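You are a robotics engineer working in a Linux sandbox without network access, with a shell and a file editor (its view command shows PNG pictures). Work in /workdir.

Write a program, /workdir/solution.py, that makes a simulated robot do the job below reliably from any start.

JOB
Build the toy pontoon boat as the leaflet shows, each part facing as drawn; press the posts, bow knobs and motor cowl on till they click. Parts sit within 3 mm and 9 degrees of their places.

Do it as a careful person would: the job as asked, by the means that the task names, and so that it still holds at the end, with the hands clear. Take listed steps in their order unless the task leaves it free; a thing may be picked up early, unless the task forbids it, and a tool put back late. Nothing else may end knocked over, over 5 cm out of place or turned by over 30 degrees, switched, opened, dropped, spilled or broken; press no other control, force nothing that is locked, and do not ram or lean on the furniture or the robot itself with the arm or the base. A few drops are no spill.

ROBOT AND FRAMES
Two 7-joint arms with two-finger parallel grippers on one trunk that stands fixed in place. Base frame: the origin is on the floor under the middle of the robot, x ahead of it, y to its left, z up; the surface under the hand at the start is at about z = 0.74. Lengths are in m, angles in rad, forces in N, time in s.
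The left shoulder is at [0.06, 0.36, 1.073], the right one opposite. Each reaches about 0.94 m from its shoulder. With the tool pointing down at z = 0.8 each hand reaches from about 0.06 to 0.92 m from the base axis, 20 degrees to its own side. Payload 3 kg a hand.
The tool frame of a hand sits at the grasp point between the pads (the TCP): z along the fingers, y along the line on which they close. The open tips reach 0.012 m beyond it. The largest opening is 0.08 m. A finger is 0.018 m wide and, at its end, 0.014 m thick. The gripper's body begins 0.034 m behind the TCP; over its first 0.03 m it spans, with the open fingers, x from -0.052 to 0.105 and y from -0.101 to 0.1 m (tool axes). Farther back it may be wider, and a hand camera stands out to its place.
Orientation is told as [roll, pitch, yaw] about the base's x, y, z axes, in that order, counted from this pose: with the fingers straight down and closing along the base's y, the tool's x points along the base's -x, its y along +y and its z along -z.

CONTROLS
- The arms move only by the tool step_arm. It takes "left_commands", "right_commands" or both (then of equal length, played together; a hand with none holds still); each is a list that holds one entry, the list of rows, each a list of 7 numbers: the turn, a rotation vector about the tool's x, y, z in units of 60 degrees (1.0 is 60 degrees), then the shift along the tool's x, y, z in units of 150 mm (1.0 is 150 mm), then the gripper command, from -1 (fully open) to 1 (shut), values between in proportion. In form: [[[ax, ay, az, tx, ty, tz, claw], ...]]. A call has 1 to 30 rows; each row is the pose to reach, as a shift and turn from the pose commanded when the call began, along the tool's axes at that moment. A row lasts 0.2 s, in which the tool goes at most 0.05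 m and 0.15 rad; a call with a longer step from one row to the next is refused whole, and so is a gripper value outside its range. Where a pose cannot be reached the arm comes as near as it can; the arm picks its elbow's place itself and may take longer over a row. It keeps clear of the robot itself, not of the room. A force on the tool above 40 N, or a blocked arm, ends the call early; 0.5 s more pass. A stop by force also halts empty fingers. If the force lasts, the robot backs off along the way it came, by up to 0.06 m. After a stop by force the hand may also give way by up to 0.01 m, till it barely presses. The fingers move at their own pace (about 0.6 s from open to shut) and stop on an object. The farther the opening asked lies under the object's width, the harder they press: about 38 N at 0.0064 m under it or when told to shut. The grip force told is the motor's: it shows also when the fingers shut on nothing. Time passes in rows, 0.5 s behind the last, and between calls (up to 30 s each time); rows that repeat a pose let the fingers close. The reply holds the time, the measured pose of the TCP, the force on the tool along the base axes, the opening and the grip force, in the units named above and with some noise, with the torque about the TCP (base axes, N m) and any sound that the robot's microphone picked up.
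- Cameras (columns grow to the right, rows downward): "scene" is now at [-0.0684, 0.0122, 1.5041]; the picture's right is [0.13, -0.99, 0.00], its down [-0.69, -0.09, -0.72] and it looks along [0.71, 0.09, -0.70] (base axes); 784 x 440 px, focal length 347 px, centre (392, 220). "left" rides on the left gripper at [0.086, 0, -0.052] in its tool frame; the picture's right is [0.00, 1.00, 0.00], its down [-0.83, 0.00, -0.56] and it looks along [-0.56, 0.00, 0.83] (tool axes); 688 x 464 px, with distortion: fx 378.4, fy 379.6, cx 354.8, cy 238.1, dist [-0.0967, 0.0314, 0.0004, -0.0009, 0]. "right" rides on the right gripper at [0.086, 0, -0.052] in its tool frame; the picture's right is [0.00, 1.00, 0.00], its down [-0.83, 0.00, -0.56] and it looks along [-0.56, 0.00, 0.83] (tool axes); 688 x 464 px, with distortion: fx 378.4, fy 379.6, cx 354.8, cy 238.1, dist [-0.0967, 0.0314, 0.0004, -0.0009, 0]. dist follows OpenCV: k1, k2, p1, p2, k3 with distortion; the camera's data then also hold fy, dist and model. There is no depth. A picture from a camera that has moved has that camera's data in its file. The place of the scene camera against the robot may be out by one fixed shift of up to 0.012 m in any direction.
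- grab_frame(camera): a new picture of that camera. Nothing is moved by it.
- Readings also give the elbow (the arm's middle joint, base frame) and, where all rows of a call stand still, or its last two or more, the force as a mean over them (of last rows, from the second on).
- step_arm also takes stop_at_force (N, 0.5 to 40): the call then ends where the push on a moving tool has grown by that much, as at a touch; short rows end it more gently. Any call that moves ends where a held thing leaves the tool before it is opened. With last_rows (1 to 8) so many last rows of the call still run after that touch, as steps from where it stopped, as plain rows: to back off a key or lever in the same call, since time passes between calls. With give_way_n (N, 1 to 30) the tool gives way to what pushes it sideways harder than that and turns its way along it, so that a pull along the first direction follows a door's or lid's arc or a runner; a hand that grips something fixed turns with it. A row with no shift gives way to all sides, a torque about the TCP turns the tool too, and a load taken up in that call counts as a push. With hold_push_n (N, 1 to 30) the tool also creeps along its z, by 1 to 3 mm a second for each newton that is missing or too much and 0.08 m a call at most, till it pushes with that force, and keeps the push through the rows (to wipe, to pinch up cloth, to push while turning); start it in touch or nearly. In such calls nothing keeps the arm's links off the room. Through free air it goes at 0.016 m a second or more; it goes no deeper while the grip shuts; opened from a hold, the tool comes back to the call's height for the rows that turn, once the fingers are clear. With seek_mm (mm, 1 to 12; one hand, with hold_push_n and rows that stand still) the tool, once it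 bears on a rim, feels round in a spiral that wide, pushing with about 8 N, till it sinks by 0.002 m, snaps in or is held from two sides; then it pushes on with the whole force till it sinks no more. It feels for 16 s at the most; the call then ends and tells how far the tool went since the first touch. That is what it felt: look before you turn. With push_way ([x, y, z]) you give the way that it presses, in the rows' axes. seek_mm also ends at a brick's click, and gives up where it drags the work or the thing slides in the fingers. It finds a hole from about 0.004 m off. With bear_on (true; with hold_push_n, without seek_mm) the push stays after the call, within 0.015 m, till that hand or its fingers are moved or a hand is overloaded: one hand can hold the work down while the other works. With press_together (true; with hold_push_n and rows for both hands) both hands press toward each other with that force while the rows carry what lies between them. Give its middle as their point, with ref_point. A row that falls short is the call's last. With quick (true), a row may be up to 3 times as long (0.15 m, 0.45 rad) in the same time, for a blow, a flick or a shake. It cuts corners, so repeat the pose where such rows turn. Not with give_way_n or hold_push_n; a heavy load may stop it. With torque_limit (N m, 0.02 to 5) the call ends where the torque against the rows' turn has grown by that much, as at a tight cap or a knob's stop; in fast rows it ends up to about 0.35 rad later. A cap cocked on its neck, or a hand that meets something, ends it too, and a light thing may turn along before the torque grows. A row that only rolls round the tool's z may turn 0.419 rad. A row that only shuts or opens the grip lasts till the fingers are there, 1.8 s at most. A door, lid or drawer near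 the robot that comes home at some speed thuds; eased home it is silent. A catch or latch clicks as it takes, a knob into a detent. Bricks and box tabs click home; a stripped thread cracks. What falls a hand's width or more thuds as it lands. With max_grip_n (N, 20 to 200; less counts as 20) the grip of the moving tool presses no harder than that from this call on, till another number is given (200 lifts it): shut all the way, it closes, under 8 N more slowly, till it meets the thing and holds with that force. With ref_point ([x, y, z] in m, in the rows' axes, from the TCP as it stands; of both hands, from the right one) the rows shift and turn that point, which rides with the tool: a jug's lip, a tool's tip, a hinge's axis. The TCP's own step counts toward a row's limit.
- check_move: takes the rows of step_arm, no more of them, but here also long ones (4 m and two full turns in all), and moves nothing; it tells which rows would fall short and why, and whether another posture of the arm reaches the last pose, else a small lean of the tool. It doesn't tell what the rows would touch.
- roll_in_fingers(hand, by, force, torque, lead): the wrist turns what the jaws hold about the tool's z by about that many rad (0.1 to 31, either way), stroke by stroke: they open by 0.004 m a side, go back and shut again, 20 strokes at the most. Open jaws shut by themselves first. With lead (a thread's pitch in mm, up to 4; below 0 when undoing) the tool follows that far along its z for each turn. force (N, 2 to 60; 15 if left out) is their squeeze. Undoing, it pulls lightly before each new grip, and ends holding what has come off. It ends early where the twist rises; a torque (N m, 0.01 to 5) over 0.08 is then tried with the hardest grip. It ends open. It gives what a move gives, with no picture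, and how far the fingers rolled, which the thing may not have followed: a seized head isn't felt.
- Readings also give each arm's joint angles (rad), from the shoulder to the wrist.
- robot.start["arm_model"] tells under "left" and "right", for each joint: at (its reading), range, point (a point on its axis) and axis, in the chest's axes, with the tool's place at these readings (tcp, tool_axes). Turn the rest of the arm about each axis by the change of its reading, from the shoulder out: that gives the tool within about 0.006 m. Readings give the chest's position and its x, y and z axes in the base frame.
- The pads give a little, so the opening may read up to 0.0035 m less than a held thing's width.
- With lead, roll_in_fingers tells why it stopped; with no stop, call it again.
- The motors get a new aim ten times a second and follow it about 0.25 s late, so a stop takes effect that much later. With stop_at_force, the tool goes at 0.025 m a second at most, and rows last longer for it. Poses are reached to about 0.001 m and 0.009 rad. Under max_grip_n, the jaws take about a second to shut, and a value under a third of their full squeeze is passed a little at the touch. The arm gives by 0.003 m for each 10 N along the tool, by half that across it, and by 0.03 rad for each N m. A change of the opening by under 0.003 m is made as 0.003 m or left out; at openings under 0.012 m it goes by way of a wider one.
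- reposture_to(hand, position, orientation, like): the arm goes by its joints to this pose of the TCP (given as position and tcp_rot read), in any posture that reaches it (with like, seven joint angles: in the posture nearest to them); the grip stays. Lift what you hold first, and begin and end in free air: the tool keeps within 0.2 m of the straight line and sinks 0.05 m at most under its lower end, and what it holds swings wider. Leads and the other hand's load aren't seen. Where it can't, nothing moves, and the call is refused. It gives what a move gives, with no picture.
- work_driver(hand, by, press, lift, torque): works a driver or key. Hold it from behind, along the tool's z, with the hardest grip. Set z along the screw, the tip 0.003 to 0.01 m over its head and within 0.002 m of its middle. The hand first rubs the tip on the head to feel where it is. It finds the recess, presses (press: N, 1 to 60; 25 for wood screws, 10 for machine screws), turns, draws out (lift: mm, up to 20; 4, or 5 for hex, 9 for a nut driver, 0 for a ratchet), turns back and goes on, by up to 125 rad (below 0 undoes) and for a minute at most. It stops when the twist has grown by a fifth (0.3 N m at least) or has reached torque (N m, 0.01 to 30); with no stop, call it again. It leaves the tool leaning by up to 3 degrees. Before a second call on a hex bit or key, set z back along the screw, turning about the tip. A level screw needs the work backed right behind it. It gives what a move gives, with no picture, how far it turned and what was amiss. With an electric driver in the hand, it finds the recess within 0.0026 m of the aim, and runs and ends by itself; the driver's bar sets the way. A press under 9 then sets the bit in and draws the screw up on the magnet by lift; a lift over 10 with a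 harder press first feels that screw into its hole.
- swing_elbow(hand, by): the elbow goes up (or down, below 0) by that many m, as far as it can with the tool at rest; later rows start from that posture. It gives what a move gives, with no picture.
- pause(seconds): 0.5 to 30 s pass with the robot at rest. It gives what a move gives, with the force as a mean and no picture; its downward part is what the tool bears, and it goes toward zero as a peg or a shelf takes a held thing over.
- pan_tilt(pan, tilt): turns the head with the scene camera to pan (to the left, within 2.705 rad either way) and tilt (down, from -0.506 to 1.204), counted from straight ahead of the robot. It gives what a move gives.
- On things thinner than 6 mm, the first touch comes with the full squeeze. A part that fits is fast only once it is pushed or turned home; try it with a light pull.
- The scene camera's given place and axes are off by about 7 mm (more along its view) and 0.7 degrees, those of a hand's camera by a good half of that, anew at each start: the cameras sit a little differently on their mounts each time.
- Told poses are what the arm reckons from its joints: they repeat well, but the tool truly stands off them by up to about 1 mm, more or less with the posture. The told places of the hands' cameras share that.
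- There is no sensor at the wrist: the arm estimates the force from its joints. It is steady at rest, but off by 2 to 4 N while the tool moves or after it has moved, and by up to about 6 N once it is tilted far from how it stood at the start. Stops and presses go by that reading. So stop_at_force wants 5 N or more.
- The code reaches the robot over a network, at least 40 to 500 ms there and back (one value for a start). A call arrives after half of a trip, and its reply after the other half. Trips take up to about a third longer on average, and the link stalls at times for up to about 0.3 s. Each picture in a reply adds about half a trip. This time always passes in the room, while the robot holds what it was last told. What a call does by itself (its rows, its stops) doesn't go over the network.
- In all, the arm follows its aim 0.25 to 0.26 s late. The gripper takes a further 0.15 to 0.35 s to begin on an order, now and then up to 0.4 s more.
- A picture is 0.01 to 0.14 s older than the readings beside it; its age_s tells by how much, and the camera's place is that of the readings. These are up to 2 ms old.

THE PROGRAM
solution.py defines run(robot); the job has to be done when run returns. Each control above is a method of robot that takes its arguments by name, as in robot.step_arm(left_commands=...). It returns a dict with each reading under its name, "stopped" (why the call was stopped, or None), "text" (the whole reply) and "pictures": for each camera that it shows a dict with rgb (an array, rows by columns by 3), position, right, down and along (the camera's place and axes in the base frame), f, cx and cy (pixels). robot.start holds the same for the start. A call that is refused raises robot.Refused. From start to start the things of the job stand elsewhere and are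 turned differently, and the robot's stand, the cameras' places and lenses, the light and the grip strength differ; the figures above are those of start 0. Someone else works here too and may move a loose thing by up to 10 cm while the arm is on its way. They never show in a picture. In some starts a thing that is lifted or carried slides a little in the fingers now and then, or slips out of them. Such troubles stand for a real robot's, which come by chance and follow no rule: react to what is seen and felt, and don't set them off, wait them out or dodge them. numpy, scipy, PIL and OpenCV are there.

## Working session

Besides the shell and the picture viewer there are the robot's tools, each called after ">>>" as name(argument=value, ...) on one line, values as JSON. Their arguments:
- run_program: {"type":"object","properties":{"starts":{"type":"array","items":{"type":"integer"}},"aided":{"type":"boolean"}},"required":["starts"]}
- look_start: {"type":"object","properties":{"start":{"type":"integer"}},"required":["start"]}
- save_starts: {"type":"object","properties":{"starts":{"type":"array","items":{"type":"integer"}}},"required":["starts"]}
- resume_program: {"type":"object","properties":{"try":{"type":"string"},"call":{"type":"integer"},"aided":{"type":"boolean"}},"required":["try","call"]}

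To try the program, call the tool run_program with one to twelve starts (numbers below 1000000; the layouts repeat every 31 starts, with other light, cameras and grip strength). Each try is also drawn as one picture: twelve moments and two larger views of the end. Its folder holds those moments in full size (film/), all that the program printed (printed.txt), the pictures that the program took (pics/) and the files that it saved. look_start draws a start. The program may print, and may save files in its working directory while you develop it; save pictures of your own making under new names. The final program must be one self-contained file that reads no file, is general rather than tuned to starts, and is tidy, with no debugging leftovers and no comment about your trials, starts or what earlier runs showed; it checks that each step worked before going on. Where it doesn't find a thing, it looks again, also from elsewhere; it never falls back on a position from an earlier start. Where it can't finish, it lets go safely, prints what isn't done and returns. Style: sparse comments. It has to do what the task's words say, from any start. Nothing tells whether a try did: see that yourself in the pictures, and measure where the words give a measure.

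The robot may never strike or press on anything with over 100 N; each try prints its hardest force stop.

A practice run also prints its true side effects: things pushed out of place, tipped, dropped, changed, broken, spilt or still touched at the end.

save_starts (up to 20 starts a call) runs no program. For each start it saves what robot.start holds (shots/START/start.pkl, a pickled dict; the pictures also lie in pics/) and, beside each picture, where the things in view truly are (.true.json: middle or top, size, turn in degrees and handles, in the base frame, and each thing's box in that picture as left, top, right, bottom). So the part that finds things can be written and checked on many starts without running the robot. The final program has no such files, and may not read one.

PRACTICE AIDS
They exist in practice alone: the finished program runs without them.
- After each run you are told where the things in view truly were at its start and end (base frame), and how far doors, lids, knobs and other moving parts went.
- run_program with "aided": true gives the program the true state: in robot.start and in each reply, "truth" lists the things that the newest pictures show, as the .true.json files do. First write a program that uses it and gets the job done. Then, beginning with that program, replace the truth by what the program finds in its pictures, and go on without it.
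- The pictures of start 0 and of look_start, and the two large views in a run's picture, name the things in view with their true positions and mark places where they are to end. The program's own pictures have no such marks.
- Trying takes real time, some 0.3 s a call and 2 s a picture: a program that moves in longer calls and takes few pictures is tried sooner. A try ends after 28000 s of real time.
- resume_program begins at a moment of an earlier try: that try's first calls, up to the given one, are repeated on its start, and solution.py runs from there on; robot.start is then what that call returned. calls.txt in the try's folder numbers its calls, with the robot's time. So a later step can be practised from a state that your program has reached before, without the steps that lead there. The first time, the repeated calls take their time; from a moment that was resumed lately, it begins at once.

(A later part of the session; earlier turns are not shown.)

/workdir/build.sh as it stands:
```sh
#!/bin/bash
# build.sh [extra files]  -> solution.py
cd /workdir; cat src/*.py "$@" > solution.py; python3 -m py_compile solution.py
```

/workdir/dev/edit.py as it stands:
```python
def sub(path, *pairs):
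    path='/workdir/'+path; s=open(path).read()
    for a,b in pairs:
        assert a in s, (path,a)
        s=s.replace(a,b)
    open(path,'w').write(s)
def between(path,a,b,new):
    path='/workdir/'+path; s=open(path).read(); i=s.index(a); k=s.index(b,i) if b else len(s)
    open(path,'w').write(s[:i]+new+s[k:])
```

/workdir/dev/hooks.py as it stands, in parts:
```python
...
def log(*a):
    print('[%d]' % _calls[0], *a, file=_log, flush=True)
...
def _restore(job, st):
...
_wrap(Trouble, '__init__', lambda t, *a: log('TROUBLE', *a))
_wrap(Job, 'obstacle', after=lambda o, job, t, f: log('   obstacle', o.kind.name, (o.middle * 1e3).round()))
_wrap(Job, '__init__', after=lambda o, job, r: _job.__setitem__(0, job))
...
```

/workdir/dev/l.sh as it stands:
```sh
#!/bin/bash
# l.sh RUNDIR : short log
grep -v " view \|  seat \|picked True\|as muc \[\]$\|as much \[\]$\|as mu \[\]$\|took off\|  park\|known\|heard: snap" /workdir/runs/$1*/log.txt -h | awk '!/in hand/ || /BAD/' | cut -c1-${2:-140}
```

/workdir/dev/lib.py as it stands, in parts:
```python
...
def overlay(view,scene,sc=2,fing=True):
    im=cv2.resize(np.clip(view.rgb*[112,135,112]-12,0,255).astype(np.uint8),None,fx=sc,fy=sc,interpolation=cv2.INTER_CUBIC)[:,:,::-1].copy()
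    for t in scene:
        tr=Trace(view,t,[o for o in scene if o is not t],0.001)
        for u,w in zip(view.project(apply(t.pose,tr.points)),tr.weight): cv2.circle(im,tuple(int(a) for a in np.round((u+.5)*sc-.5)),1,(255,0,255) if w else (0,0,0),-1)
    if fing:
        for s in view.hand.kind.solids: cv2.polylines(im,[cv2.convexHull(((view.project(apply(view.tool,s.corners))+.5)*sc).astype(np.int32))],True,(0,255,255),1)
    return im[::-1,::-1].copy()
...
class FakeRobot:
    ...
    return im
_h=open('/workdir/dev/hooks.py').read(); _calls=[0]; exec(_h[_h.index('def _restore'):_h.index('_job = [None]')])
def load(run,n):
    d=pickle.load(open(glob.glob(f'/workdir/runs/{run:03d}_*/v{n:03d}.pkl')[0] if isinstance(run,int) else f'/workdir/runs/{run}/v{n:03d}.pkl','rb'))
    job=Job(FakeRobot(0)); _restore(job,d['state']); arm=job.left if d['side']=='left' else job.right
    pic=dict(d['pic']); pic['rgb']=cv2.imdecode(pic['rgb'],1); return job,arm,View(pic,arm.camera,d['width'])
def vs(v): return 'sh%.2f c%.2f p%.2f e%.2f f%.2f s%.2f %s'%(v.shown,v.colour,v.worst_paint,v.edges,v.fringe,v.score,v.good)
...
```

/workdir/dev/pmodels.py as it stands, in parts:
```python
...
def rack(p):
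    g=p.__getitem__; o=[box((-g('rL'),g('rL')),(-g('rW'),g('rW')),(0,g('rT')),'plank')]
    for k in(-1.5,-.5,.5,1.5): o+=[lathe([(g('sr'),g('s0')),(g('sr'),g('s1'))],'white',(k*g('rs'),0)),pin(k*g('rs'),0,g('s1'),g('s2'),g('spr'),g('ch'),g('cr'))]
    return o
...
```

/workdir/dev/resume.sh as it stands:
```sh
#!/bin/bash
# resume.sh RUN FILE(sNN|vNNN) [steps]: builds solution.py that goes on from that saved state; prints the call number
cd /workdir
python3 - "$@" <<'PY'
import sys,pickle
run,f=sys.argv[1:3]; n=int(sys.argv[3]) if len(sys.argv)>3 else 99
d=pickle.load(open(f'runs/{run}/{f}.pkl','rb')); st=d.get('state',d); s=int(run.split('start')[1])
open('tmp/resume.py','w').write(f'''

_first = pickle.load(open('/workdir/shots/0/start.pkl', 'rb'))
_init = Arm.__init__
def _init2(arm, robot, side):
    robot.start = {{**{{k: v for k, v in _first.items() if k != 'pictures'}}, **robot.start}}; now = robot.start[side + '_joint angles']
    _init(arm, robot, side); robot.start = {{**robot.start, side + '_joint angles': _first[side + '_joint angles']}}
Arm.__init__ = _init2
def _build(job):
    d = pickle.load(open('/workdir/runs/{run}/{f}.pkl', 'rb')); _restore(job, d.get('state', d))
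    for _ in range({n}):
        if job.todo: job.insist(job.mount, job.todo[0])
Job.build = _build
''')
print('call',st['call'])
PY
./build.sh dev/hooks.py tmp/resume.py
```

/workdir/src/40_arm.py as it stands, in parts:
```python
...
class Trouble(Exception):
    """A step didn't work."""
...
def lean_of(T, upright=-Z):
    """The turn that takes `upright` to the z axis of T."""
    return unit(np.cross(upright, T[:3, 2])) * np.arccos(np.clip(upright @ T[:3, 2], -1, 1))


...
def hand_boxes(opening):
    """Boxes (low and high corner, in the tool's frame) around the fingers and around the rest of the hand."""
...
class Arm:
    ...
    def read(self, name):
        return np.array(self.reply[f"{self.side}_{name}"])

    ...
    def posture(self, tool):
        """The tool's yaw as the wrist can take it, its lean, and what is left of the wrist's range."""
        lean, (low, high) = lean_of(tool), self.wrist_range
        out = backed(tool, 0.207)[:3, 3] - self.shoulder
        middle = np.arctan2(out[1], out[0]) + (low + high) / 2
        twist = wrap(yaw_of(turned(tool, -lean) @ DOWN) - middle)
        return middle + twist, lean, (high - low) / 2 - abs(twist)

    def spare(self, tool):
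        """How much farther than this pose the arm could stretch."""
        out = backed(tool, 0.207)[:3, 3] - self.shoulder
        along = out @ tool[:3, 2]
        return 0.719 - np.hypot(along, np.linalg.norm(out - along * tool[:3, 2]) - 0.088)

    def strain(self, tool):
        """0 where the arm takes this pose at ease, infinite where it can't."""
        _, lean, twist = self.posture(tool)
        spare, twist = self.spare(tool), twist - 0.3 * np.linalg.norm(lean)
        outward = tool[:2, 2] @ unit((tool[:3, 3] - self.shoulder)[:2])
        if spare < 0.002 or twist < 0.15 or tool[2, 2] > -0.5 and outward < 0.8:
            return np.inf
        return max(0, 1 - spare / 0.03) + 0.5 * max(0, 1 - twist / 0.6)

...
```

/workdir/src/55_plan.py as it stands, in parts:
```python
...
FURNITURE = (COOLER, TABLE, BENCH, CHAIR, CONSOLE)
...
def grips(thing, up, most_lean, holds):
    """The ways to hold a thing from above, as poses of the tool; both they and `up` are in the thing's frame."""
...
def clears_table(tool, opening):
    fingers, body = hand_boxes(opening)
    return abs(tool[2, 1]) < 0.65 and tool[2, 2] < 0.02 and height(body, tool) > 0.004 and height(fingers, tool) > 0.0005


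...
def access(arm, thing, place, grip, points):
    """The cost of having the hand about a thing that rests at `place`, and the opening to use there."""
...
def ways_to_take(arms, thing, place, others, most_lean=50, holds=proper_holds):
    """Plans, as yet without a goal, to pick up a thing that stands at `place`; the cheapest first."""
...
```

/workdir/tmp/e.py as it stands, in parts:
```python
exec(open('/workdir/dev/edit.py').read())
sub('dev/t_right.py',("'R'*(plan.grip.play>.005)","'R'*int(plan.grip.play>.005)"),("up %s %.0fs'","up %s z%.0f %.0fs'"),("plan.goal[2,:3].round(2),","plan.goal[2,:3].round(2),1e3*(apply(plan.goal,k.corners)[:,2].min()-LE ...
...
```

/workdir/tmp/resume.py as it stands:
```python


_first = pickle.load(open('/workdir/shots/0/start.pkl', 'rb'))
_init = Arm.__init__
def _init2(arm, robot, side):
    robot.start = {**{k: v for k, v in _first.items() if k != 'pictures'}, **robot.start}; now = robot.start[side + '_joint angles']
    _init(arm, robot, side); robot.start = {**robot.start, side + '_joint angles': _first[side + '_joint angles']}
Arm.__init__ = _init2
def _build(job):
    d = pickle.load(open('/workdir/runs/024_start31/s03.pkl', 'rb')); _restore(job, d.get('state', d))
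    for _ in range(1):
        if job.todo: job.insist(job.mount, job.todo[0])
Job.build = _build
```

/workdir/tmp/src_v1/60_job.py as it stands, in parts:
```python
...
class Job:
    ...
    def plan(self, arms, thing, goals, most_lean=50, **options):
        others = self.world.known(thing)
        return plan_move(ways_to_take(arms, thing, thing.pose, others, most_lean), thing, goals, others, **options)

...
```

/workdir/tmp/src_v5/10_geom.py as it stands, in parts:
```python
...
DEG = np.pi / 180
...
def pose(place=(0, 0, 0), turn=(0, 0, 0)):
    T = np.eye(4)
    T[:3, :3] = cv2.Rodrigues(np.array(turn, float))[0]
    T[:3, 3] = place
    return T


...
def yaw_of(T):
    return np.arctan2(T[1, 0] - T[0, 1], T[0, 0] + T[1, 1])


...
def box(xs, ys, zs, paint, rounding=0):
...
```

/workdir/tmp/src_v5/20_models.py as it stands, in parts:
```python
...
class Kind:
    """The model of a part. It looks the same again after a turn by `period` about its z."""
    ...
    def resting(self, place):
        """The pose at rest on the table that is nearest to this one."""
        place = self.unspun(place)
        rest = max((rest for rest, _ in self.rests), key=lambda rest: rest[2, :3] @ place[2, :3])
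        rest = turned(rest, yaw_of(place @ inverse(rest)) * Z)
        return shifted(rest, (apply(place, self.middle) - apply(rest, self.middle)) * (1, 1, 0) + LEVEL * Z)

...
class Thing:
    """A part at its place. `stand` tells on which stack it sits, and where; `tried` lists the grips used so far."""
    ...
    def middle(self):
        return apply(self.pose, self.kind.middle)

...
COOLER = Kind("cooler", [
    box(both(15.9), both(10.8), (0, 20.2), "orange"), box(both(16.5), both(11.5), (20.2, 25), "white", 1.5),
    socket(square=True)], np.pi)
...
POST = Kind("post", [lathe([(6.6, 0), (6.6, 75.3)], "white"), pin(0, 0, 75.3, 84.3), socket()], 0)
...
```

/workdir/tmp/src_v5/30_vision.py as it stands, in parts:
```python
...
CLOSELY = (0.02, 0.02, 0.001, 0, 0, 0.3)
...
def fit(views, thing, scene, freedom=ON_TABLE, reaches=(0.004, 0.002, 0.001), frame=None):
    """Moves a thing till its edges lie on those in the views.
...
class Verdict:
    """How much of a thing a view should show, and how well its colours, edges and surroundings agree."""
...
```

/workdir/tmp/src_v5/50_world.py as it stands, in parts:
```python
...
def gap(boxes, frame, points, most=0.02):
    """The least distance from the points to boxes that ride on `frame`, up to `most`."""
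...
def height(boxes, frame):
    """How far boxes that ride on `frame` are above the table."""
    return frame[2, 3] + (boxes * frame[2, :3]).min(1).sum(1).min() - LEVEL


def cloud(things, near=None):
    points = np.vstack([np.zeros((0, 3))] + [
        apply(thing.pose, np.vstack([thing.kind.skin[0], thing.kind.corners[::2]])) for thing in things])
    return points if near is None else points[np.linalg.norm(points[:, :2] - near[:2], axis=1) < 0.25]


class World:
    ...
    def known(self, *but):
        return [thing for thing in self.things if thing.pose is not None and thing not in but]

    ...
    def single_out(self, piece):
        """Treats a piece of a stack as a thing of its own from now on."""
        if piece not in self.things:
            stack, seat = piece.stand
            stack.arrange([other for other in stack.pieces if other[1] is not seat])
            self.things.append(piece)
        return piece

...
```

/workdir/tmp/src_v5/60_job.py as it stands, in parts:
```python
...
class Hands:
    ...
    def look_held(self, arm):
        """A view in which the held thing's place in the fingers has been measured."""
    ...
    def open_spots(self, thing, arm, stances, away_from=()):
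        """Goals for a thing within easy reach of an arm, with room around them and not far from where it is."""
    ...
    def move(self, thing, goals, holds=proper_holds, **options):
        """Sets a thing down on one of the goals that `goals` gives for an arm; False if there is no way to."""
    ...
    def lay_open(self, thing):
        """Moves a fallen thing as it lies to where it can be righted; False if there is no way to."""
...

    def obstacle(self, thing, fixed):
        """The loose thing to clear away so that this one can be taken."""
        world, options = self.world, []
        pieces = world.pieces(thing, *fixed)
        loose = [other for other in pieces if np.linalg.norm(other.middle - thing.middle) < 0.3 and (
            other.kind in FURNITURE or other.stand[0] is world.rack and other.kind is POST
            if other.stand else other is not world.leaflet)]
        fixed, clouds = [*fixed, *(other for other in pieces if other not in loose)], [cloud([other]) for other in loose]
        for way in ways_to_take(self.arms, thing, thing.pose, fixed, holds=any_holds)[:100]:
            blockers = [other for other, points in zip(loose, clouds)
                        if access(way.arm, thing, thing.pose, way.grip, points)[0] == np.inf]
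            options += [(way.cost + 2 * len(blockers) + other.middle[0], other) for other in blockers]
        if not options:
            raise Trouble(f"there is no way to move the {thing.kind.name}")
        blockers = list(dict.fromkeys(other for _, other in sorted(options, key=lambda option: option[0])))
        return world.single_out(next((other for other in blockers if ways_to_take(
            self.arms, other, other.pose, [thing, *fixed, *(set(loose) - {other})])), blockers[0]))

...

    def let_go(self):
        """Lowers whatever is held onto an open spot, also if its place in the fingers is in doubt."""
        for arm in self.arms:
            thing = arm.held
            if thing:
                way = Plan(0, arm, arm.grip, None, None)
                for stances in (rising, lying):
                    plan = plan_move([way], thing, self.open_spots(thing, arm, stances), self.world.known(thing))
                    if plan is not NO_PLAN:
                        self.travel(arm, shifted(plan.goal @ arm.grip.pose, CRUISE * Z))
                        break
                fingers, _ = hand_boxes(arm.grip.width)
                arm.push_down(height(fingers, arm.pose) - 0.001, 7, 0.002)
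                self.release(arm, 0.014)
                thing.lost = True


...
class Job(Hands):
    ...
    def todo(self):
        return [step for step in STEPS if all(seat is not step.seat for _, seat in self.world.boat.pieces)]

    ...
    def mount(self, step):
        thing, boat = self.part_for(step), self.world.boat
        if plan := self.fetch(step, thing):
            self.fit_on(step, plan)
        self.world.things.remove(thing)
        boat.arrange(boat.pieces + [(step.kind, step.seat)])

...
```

```bash
cd /workdir && cat > tmp/e1.py <<'EOF'
exec(open('/workdir/dev/edit.py').read())
between('src/60_job.py','    def obstacle(self','    def let_go(self','''    def obstacle(self, thing, waiting):
        """The loose thing to clear away so that this one can be taken, and the room that the hand then needs."""
        world, options = self.world, []
        pieces = world.pieces(thing)
        loose = [other for other in pieces if np.linalg.norm(other.middle - thing.middle) < 0.4 and (
            other.kind in FURNITURE or other.stand[0] is world.rack and other.kind is POST
            if other.stand else other is not world.leaflet) and other not in waiting]
        fixed, clouds = [other for other in pieces if other not in loose], [cloud([other]) for other in loose]
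        for way in ways_to_take(self.arms, thing, thing.pose, fixed, holds=any_holds)[:100]:
            blockers = [other for other, points in zip(loose, clouds)
                        if access(way.arm, thing, thing.pose, way.grip, points)[0] == np.inf]
            options += [(way.cost + 2 * len(blockers) + other.middle[0], other, way) for other in blockers]
        if not options:
            raise Trouble(f"there is no way to move the {thing.kind.name}")

        @cache
        def stuck(other):
            return not ways_to_take(self.arms, other, other.pose, [thing, *fixed, *(set(loose) - {other})])
        _, blocker, way = min(options, key=lambda option: option[0] + 3 * stuck(option[1]))
        hand = Kind("hand", [box(*(1000 * bounds.T), "black") for bounds in np.vstack(hand_boxes(way.opening))])
        return world.single_out(blocker), Thing(hand, thing.pose @ way.grip.pose)

    def set_aside(self, thing, away_from=()):
        """Stands a thing on an open spot, or does something that leads there."""
        holds = any_holds if thing.upright else square_holds
        if not (self.move(thing, lambda arm: self.open_spots(thing, arm, rising, away_from), holds)
                or not thing.upright and self.lay_open(thing)):
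            blocker, room = self.obstacle(thing, away_from)
            self.set_aside(blocker, (*away_from, thing, room))

''')
sub('dev/hooks.py',("log('   obstacle', o.kind.name, (o.middle * 1e3).round())","log('   obstacle', o[0].kind.name, (o[0].middle * 1e3).round())"))
EOF
python3 tmp/e1.py; cat > dev/t_dry.py <<'EOF'
# t_dry.py RUN sNN [n]: dry run of the planning from a saved state (moves succeed at once)
exec(open('/workdir/dev/lib.py').read())
class Dry(Job):
    def pick(s,t,plan):
        print('  pick',t.kind.name,plan.arm.side,(t.middle*1e3).round(),'cost %.1f lean %.0f'%(plan.cost,np.linalg.norm(lean_of(t.pose@plan.grip.pose))/DEG),'rough'*(plan.grip.play>.005),'->',(plan.goal[:3,3]*1e3).round(),plan.goal[2,:3].round(1) if plan.goal[2,2]<.99 else '','%.0fs'%(time.time()-T0),flush=True)
        s.t=t; t.stand=None; return True
    def set_down(s,arm,goal): s.t.pose=s.t.kind.resting(goal)
    def find(s,*a): pass
    def in_place(s,*a): return False
    def fit_on(s,step,plan): pass
T0=time.time()
if sys.argv[0].endswith('t_dry.py'):
    job=Dry(FakeRobot(0)); _restore(job,pickle.load(open(f'/workdir/runs/{sys.argv[1]}/{sys.argv[2]}.pkl','rb')))
    for _ in range(int((sys.argv[3:] or [1])[0])): print(job.todo[0].kind.name); job.mount(job.todo[0])
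EOF
timeout 400 python3 dev/t_dry.py 024_start31 s03 2>&1 | tail -20
```

```text
                                                                                 ~~~~~~~~~^^^^^^^^^^^^^
  File "/workdir/src/60_job.py", line 452, in mount
    if plan := self.fetch(step, thing):
               ~~~~~~~~~~^^^^^^^^^^^^^
  File "/workdir/src/60_job.py", line 360, in fetch
    self.stage(thing, step)
    ~~~~~~~~~~^^^^^^^^^^^^^
  File "/workdir/src/60_job.py", line 338, in stage
    self.set_aside(thing)
    ~~~~~~~~~~~~~~^^^^^^^
  File "/workdir/src/60_job.py", line 254, in set_aside
    if not (self.move(thing, lambda arm: self.open_spots(thing, arm, rising, away_from), holds)
            ~~~~~~~~~^^^^^^^^^^^^^^^^^^^^^^^^^^^^^^^^^^^^^^^^^^^^^^^^^^^^^^^^^^^^^^^^^^^^^^^^^^
  File "/workdir/src/60_job.py", line 215, in move
    if self.pick(thing, plan):
       ~~~~~~~~~^^^^^^^^^^^^^
  File "/workdir/dev/t_dry.py", line 5, in pick
    print('  pick',t.kind.name,plan.arm.side,(t.middle*1e3).round(),'cost %.1f lean %.0f'%(plan.cost,np.linalg.norm(lean_of(t.pose@plan.grip.pose))/DEG),'rough'*(plan.grip.play>.005),'->',(plan.goal[:3,3]*1e3).round(),plan.goal[2,:3].round(1) if plan.goal[2,2]<.99 else '','%.0fs'%(time.time()-T0),flush=True)
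                                                                                                                                                         ~~~~~~~^^~~~~~~~~~~~~~~~~~~~~
TypeError: can't multiply sequence by non-int of type 'numpy.bool'
```

```bash
cd /workdir && sed -i "s/'rough'\*(plan.grip.play>.005)/'rough'*int(plan.grip.play>.005)/" dev/t_dry.py && timeout 400 python3 dev/t_dry.py 024_start31 s03 2>&1 | tail -20 | cut -c1-160
```

```text
cooler
  pick toy table right [ 676. -204.  757.] cost 3.3 lean 0  -> [ 575. -205.  740.]  9s
  pick helm chair left [ 720. -125.  761.] cost 4.2 lean 10  -> [765. 445. 740.]  14s
  pick outboard right [ 781. -278.  768.] cost 4.3 lean 0  -> [570.  85. 740.]  17s
  pick cooler right [ 958. -261.  752.] cost 11.9 lean 50 rough -> [ 805. -345.  740.]  18s
  pick cooler right [ 805. -345.  753.] cost 2.8 lean 20  -> [765.  55. 740.]  19s
  pick cooler left [765.  55. 753.] cost 0.3 lean 0  -> [619. 276. 787.]  19s
```

```bash
cd /workdir && dev/resume.sh 024_start31 s03 1
```

```text
call 154
```

>>> resume_program(try="024_start31", call=154)

```text
start 31: the program ran to its end; ended at 427 s after 73 calls; force stops 0; side effects: none; picture: runs/026_start31/film.png
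truly, at the start (base frame, m): boat hull middle [0.82, 0.175, 0.768], turned -95.0 degrees; middle plank middle [0.706, 0.401, 0.749], turned -4.0 degrees; red edged plank middle [0.765, 0.621, 0.749], turned 7.0 degrees; green edged plank middle [0.731, 0.481, 0.749], turned 2.0 degrees; toy bench middle [0.652, -0.12, 0.757], turned -54.0 degrees; toy bench middle [0.773, -0.064, 0.757], turned -87.0 degrees; toy bench middle [0.832, -0.127, 0.757], turned -89.0 degrees; helm console middle [0.887, -0.141, 0.763], turned -104.0 degrees; helm chair middle [0.719, -0.125, 0.761], turned -59.0 degrees; toy table middle [0.675, -0.205, 0.756], turned -92.0 degrees; toy cooler middle [0.87, -0.242, 0.752], turned -52.0 degrees; toy outboard middle [0.78, -0.279, 0.768], turned -99.0 degrees; boat canopy middle [0.646, 0.255, 0.75], turned 8.0 degrees; motor cowl middle [0.791, -0.219, 0.752], turned -56.0 degrees; red bow knob middle [0.573, -0.129, 0.748], turned -122.0 degrees; green bow knob middle [0.558, -0.07, 0.748], turned -73.0 degrees
truly, at the end (base frame, m): boat hull middle [0.69, 0.267, 0.768], turned -5.0 degrees; middle plank middle [0.698, 0.266, 0.787], turned -5.0 degrees; red edged plank middle [0.702, 0.316, 0.787], turned -5.0 degrees; green edged plank middle [0.694, 0.217, 0.787], turned -5.0 degrees; toy bench middle [0.652, -0.12, 0.757], turned -54.0 degrees; toy bench middle [0.773, -0.064, 0.757], turned -87.0 degrees; toy bench middle [0.832, -0.127, 0.757], turned -89.0 degrees; helm console middle [0.887, -0.141, 0.763], turned -104.0 degrees; helm chair middle [0.765, 0.442, 0.761], turned 90.0 degrees; toy table middle [0.575, -0.206, 0.756], turned 28.0 degrees; toy cooler middle [0.958, -0.262, 0.752], turned -42.0 degrees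; toy outboard middle [0.568, 0.094, 0.768], turned -30.0 degrees; boat canopy middle [0.621, 0.742, 0.75], turned 90.0 degrees; motor cowl middle [0.791, -0.219, 0.752], turned -56.0 degrees; red bow knob middle [0.573, -0.129, 0.748], turned -122.0 degrees; green bow knob middle [0.558, -0.07, 0.748], turned -73.0 degrees
Stopped, as there is no way to move the cooler. Not mounted: cooler, toy table, bench, bench, bench, helm chair, helm console, outboard, green bow knob, red bow knob, motor cowl, post, post, post, post, canopy.
```

```bash
cd /workdir && dev/l.sh 026_start31 170 | head -12; cat > tmp/t.py <<'EOF'
exec(open('/workdir/dev/lib.py').read())
job=Job(FakeRobot(0)); _restore(job,pickle.load(open('runs/026_start31/s03.pkl','rb'))); w=job.world
t=[t for t in w.things if t.kind is COOLER][0]; oth=w.known(t); print(t.pose[:3,3], yaw_of(t.pose)/DEG)
for g in sorted(grips(t,Z,50,any_holds),key=lambda g:-job.right.spare(t.pose@g.pose))[:6]:
    tool=t.pose@g.pose; f,b=hand_boxes(g.width); print('%.1f'%(1e3*job.right.spare(tool)),(tool[:3,3]*1e3).round(),tool[:3,2].round(2),tool[2,0].round(2),clears_table(tool,g.width),'%.1f %.1f'%(1e3*height(b,tool),1e3*height(f,tool)),job.right.strain(tool),np.round(job.right.posture(tool)[2],2),'%.1f'%(1e3*gap(b,g.pose,t.kind.corners)),'%.1f'%(1e3*gap(b,tool,cloud(oth))))
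EOF
timeout 100 python3 tmp/t.py
```

```text
[154] STEP 3 cooler
[154]    obstacle toy table [ 676. -204.  757.]
[154] pick toy table right at [ 676. -204.  740.] yaw -0 cost 3.30 lean 0 open 48 grip [ 0.  0. 28.] to [ 575. -205.  740.] 120  
[175]    obstacle helm chair [ 720. -125.  761.]
[175] pick helm chair left at [ 720. -125.  740.] yaw -59 cost 4.19 lean 10 open 23 grip [-8.5   0.   36.38] to [765. 445. 740.] 90  
[195]    obstacle outboard [ 782. -276.  768.]
[195] pick outboard right at [ 782. -276.  740.] yaw -99 cost 4.28 lean 0 open 46 grip [ 0.  0. 43.] to [570.  95. 740.] -30  
[215] pick cooler right at [ 958. -261.  740.] yaw 138 cost 11.94 lean 50 open 54 grip [11.31 11.31 19.59] to [ 805. -345.  740.] 120  rough
[219]    picked False w 54.6 [ 3.6 -0.4  1.6]
[219] TROUBLE there is no way to move the cooler
[220] STEP 3 cooler
[220] TROUBLE there is no way to move the cooler
[ 0.959 -0.261  0.74 ] 138.17603749876474
1.6 [ 943. -262.  760.] [ 0.76  0.04 -0.64] 0.77 True 4.9 5.0 inf 0.57 20.0 5.4
1.6 [ 943. -262.  760.] [ 0.76  0.04 -0.64] -0.77 False -36.0 5.0 inf 2.01 20.0 5.4
1.5 [ 944. -266.  760.] [ 0.73  0.24 -0.64] -0.77 False -36.0 5.0 inf 2.33 20.0 20.0
1.5 [ 944. -266.  760.] [ 0.73  0.24 -0.64] 0.77 True 4.9 5.0 inf 0.25 20.0 20.0
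0.7 [ 943. -258.  760.] [ 0.75 -0.16 -0.64] 0.77 True 4.9 5.0 inf 0.9 20.0 0.0
0.7 [ 943. -258.  760.] [ 0.75 -0.16 -0.64] -0.77 False -36.0 5.0 inf 1.69 20.0 0.0
```

```bash
cd /workdir && sed -i 's/spare < 0.002 or/spare <= 0 or/' src/40_arm.py && dev/resume.sh 026_start31 s03 1
```

```text
call 224
```

>>> resume_program(try="026_start31", call=224)

```text
start 31: the program ran to its end; ended at 526 s after 72 calls; force stops 0; side effects: none; picture: runs/027_start31/film.png
truly, at the start (base frame, m): boat hull middle [0.82, 0.175, 0.768], turned -95.0 degrees; middle plank middle [0.706, 0.401, 0.749], turned -4.0 degrees; red edged plank middle [0.765, 0.621, 0.749], turned 7.0 degrees; green edged plank middle [0.731, 0.481, 0.749], turned 2.0 degrees; toy bench middle [0.652, -0.12, 0.757], turned -54.0 degrees; toy bench middle [0.773, -0.064, 0.757], turned -87.0 degrees; toy bench middle [0.832, -0.127, 0.757], turned -89.0 degrees; helm console middle [0.887, -0.141, 0.763], turned -104.0 degrees; helm chair middle [0.719, -0.125, 0.761], turned -59.0 degrees; toy table middle [0.675, -0.205, 0.756], turned -92.0 degrees; toy cooler middle [0.87, -0.242, 0.752], turned -52.0 degrees; toy outboard middle [0.78, -0.279, 0.768], turned -99.0 degrees; boat canopy middle [0.646, 0.255, 0.75], turned 8.0 degrees; motor cowl middle [0.791, -0.219, 0.752], turned -56.0 degrees; red bow knob middle [0.573, -0.129, 0.748], turned -122.0 degrees; green bow knob middle [0.558, -0.07, 0.748], turned -73.0 degrees
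truly, at the end (base frame, m): boat hull middle [0.69, 0.267, 0.768], turned -5.0 degrees; middle plank middle [0.699, 0.267, 0.787], turned -5.0 degrees; red edged plank middle [0.702, 0.316, 0.787], turned -5.0 degrees; green edged plank middle [0.694, 0.217, 0.787], turned -5.0 degrees; toy bench middle [0.652, -0.12, 0.757], turned -54.0 degrees; toy bench middle [0.773, -0.064, 0.757], turned -87.0 degrees; toy bench middle [0.832, -0.127, 0.757], turned -89.0 degrees; helm console middle [0.887, -0.141, 0.763], turned -104.0 degrees; helm chair middle [0.765, 0.442, 0.761], turned 90.0 degrees; toy table middle [0.575, -0.206, 0.756], turned 28.0 degrees; toy cooler middle [0.619, 0.273, 0.799], turned 174.0 degrees; toy outboard middle [0.568, 0.094, 0.768], turned -30.0 degrees; boat canopy middle [0.621, 0.742, 0.75], turned 90.0 degrees; motor cowl middle [0.791, -0.219, 0.752], turned -56.0 degrees; red bow knob middle [0.573, -0.129, 0.748], turned -122.0 degrees; green bow knob middle [0.558, -0.07, 0.748], turned -73.0 degrees
```

```bash
cd /workdir && dev/l.sh 027_start31 170 | head -14; grep "in hand\|picked True" runs/027_start31/log.txt | cut -c1-120
```

```text
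[224] STEP 3 cooler
[224] pick cooler right at [ 959. -261.  740.] yaw 138 cost 11.98 lean 50 open 54 grip [11.31 11.31 19.59] to [ 805. -345.  740.] 120  rough
[239]    in hand moved [0. 0. 0.] [0. 0. 0.] sh0.97 c0.71 p0.71 e0.04 f0.55 BAD
[244] pick cooler right at [ 805. -345.  740.] yaw 120 cost 2.87 lean 20 open 39 grip [ 0.    0.   21.35] to [765.  60. 740.] 180  
[247]    picked False w 39.1 [-0.8  1.4  1.8]
[247] pick cooler right at [ 814. -350.  740.] yaw 153 cost 3.11 lean 10 open 49 grip [ 0.    0.   20.38] to [760.  65. 740.] -90  
[268] pick cooler left at [760.  65. 740.] yaw -90 cost 0.00 lean 0 open 49 grip [ 0.  0. 19.] to [619. 273. 787.] -5  
[291]    push 10 N to 1.0 False
[295]    check True [0.3  0.29 0.82] [-0.29  0.17 -0.52] sh1.00 c0.92 p0.90 e0.99 f1.00
[237]    picked True w 21.0 [ 3.3 -1.3  1.1]
[239]    in hand moved [0. 0. 0.] [0. 0. 0.] sh0.97 c0.71 p0.71 e0.04 f0.55 BAD
[260]    picked True w 33.0 [0.1 1.2 0.9]
[263]    in hand moved [-0.02  0.13  0.14] [ 0.01  0.   -0.05] sh0.79 c0.97 p0.96 e0.98 f1.00
[282]    picked True w 31.9 [ 0.9  0.5 -0.6]
[284]    in hand moved [-0.15  0.22  0.34] [ 0.07 -0.11 -0.27] sh0.82 c0.96 p0.96 e0.98 f0.99
[286]    in hand moved [-0.05  0.    0.04] [ 0.03 -0.    0.02] sh0.83 c0.96 p0.96 e0.98 f0.99
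[288]    in hand moved [-0.01  0.02  0.01] [ 0.03  0.14 -0.09] sh0.82 c0.95 p0.93 e0.98 f0.73
```

```bash
cd /workdir && grep -B9 "not in sight" runs/024_start35/log.txt | cut -c1-150; sed -n '/^\[29\]/,/rummaged/p' runs/024_start32/log.txt | cut -c1-100 | grep -v known; cat > tmp/t.py <<'EOF'
exec(open('/workdir/dev/lib.py').read())
for run in ('024_start32','024_start34','024_start35'):
    out=[]
    for n in range(1,14):
        job,arm,v=load(run,n+1); w=job.world; j0,a0,v0=load(run,n)
        v=v0; v.camera=(job.left if a0.side=='left' else job.right).camera
        if w.rack.pose is None: out.append('-'); continue
        vd=Verdict(v,w.rack,w.known(w.rack))
        if vd.shown>.3: print(run,n,vs(vd),'lost' if w.rack.lost else '',(w.rack.pose[:2,3]*1e3).round())
EOF
timeout 300 python3 tmp/t.py
```

```text
[458] pick helm console left at [ 680. -105.  740.] yaw 0 cost 0.24 lean 10 open 48 grip [ 0.    0.   26.38] to [651. 158. 788.] -10  
[459]    park right [-0.66 -0.09  0.16  2.28  0.02  0.95 -0.52]
[459]    parked [-0.66 -0.09  0.16  2.28  0.02  0.95 -0.52] [ 0.5  -0.6   1.03]
[461] view 92 left [ 680.4 -105.8  855.3] q [ 0.67  0.91 -0.02  1.28 -0.12  0.82  0.74] w 47.9 cpu 126
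[466] view 93 left [ 681.5 -105.2  800.9] q [ 0.68  1.01 -0.03  1.25 -0.13  0.76  0.78] w 47.9 cpu 126
[471]    took off by [-0.09  0.   -0.4 ] z 740.5
[472]    picked True w 31.9 [-0.2  0.  -2. ]
[474] view 94 left [650.7 157.6 853.7] q [ 0.29  0.48  0.04  2.07 -0.1   0.42  0.24] w 31.9 cpu 127
[474]    in hand moved [-0.14  0.01  0.15] [0.07 0.04 0.01] sh0.69 c0.94 p0.90 e0.97 f0.85
[474] TROUBLE the boat is not in sight
[29] view 13 right [ 721.2 -169.9  909.8] q [-0.33  0.76  0.76  1.61 -0.6   1.01 -2.62] w 80.0 cpu 3
[29] HUNT post rack
[32] view 14 right [ 639.3 -119.5 1041.4] q [ 0.08  0.13  0.34  2.1  -0.34  0.59  0.67] w 80.0 cpu 3
[34] view 15 right [ 600.1 -160.3  999.9] q [-0.05  0.29  0.41  1.87 -0.04  1.2   0.38] w 80.0 cpu 4
[36] view 16 right [ 720.3 -169.4  910.1] q [ 0.16  0.6   0.14  1.64 -0.1   0.91  1.56] w 80.0 cpu 4
[38] view 17 right [ 719.7 -170.3  909.1] q [-0.06  0.64  0.41  1.63 -0.3   0.94  0.2 ] w 80.0 cpu 4
[40] view 18 right [ 720.2 -171.   910.1] q [-0.26  0.72  0.67  1.62 -0.51  0.99 -1.18] w 80.0 cpu 5
[42] view 19 right [618.   34.8 970.1] q [-0.19  0.84  1.08  1.57 -0.78  1.21 -2.98] w 80.0 cpu 50
[45] view 20 right [616.5  33.8 969.3] q [ 0.28  0.54  0.4   1.62 -0.23  1.03  0.93] w 80.0 cpu 50
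[47] view 21 right [618.3  33.9 969. ] q [ 0.    0.66  0.77  1.59 -0.5   1.1  -1.02] w 80.0 cpu 50
[47]    rummaged 21 2 post rack True [617.  35. 786.] [0. 0. 1.] 0.90/0.97 0.96/0.86 0.91/0.79
```

```bash
cd /workdir && cat > tmp/t.py <<'EOF'
exec(open('/workdir/dev/lib.py').read())
for run in ('024_start32','024_start34'):
    J=load(run,25)[0]; w=J.world
    for n in range(1,14):
        j0,a0,v=load(run,n); v.camera=(J.left if a0.side=='left' else J.right).camera
        vd=Verdict(v,w.rack,w.known(w.rack))
        if vd.shown>.2: print(run,n,vs(vd))
job,arm,v=load('024_start35',94); w=job.world; v=job.look_held(type('A',(),dict(view=lambda s:v,held=arm.held,grip=arm.grip))())
sc=w.known(w.boat,arm.held); print(vs(Verdict(v,w.boat,sc))); p=w.boat.pose; fit([v],w.boat,sc,CLOSELY); print(vs(Verdict(v,w.boat,sc)),(w.boat.pose-p)[:3,3]*1e3)
v.hand=Thing(v.hand.pieces[0][0],v.tool)
cv2.imwrite('tmp/m.png',overlay(v,w.known(),1.3))
EOF
timeout 300 python3 tmp/t.py
```

```text
024_start32 6 sh0.68 c0.90 p0.82 e0.78 f0.77 s2.07 True
024_start32 7 sh0.25 c0.78 p0.70 e0.75 f1.00 s2.04 True
024_start32 9 sh0.92 c0.84 p0.72 e0.16 f0.75 s1.37 False
024_start32 12 sh0.66 c0.75 p0.70 e0.27 f0.72 s1.38 False
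024_start32 13 sh0.41 c0.66 p0.55 e0.32 f0.81 s1.39 False
024_start34 6 sh0.55 c0.93 p0.69 e0.65 f0.86 s2.02 True
024_start34 7 sh0.60 c0.88 p0.84 e0.90 f0.75 s2.16 True
024_start34 9 sh0.58 c0.89 p0.83 e0.78 f0.88 s2.12 True
024_start34 12 sh0.44 c0.90 p0.84 e0.67 f0.86 s2.00 True
024_start34 13 sh0.44 c0.88 p0.85 e0.62 f0.63 s1.81 True
sh0.56 c0.68 p0.33 e0.28 f0.59 s1.26 False
sh0.55 c0.76 p0.49 e0.38 f0.94 s1.62 False [0.177 2.549 1.39 ]
```

View /workdir/tmp/m.png

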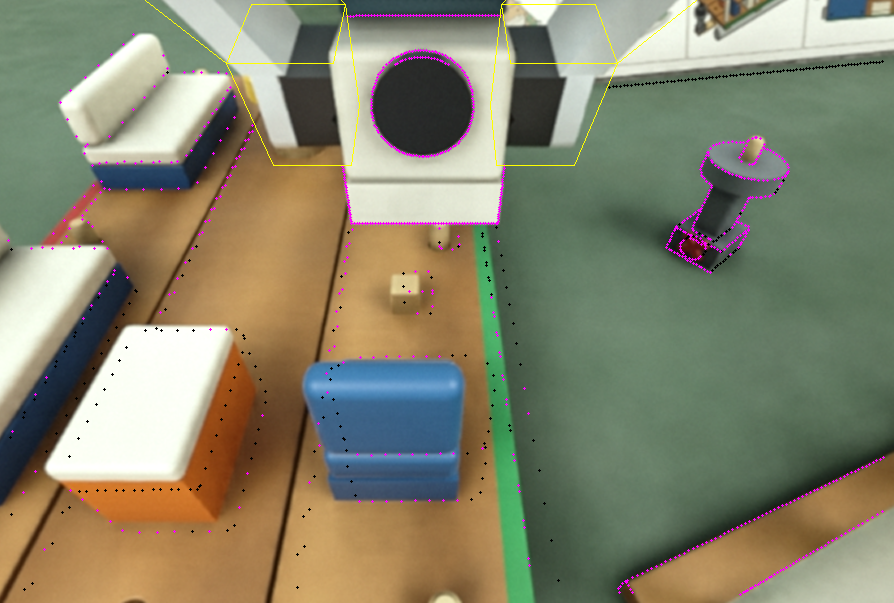

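```bash
cd /workdir && cat > tmp/t.py <<'EOF'
import pickle,glob,numpy as np
for run in sorted(glob.glob('runs/024_*')+glob.glob('runs/019_*')):
    last=None
    for f in sorted(glob.glob(run+'/v*.pkl'))[13:]:
        d=pickle.load(open(f,'rb')); p=d['state']['things'][1][1]
        if last is not None and 0.0015<np.linalg.norm((p-last)[:3,3])<0.03: print(f[5:],lside,((p-last)[:3,3]*1e3).round(1))
        last=p; lside=d['side']
EOF
timeout 300 python3 tmp/t.py
```

```text
019_start10/v060.pkl right [ 1.1 -1.9  0. ]
019_start10/v073.pkl left [ 0.8 -1.6  0.1]
019_start10/v111.pkl left [ 1.8  0.1 -0.3]
019_start11/v023.pkl left [-1.3  0.9  0. ]
019_start11/v049.pkl left [-1.2  1.   0.4]
019_start11/v101.pkl left [-1.7  0.   0.5]
019_start33/v015.pkl left [-1.1 -2.1  0. ]
019_start36/v030.pkl left [1. 2. 0.]
019_start36/v052.pkl left [-1.6 -0.4  0.2]
019_start36/v055.pkl right [ 1.3 -6.7  0. ]
019_start36/v058.pkl left [-0.8  7.7 -0.8]
019_start36/v071.pkl left [-1.  -1.3  0. ]
019_start37/v018.pkl left [-0.   1.7  0. ]
019_start8/v078.pkl left [-0.2  1.  -1.4]
019_start8/v116.pkl left [ 0.8 -2.   0.5]
019_start8/v143.pkl left [-1.4 -0.6  0.1]
024_start31/v018.pkl left [-1.2  2.4  0. ]
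024_start32/v023.pkl left [2.8 0.9 0. ]
024_start32/v112.pkl left [ 1.  -1.4 -0.1]
024_start34/v023.pkl left [-1.6  0.5  0. ]
024_start35/v092.pkl right [-3.2 -5.6  0. ]
024_start35/v095.pkl left [0.2 2.5 1.4]
024_start35/v098.pkl left [ 2.7  2.8 -2.1]
024_start35/v137.pkl left [-0.6 -0.1 -1.4]
024_start38/v130.pkl left [0.6 1.3 1. ]
024_start38/v134.pkl left [ 0.2 -1.1 -1. ]
024_start40/v023.pkl left [-2.8  1.6  0. ]
024_start40/v075.pkl left [-1.6 -0.8  0. ]
024_start40/v117.pkl left [ 1.4 -1.1  0.2]
024_start40/v136.pkl left [ 1.3  0.2 -0.8]
024_start40/v138.pkl left [ 3.  -0.1  0. ]
```

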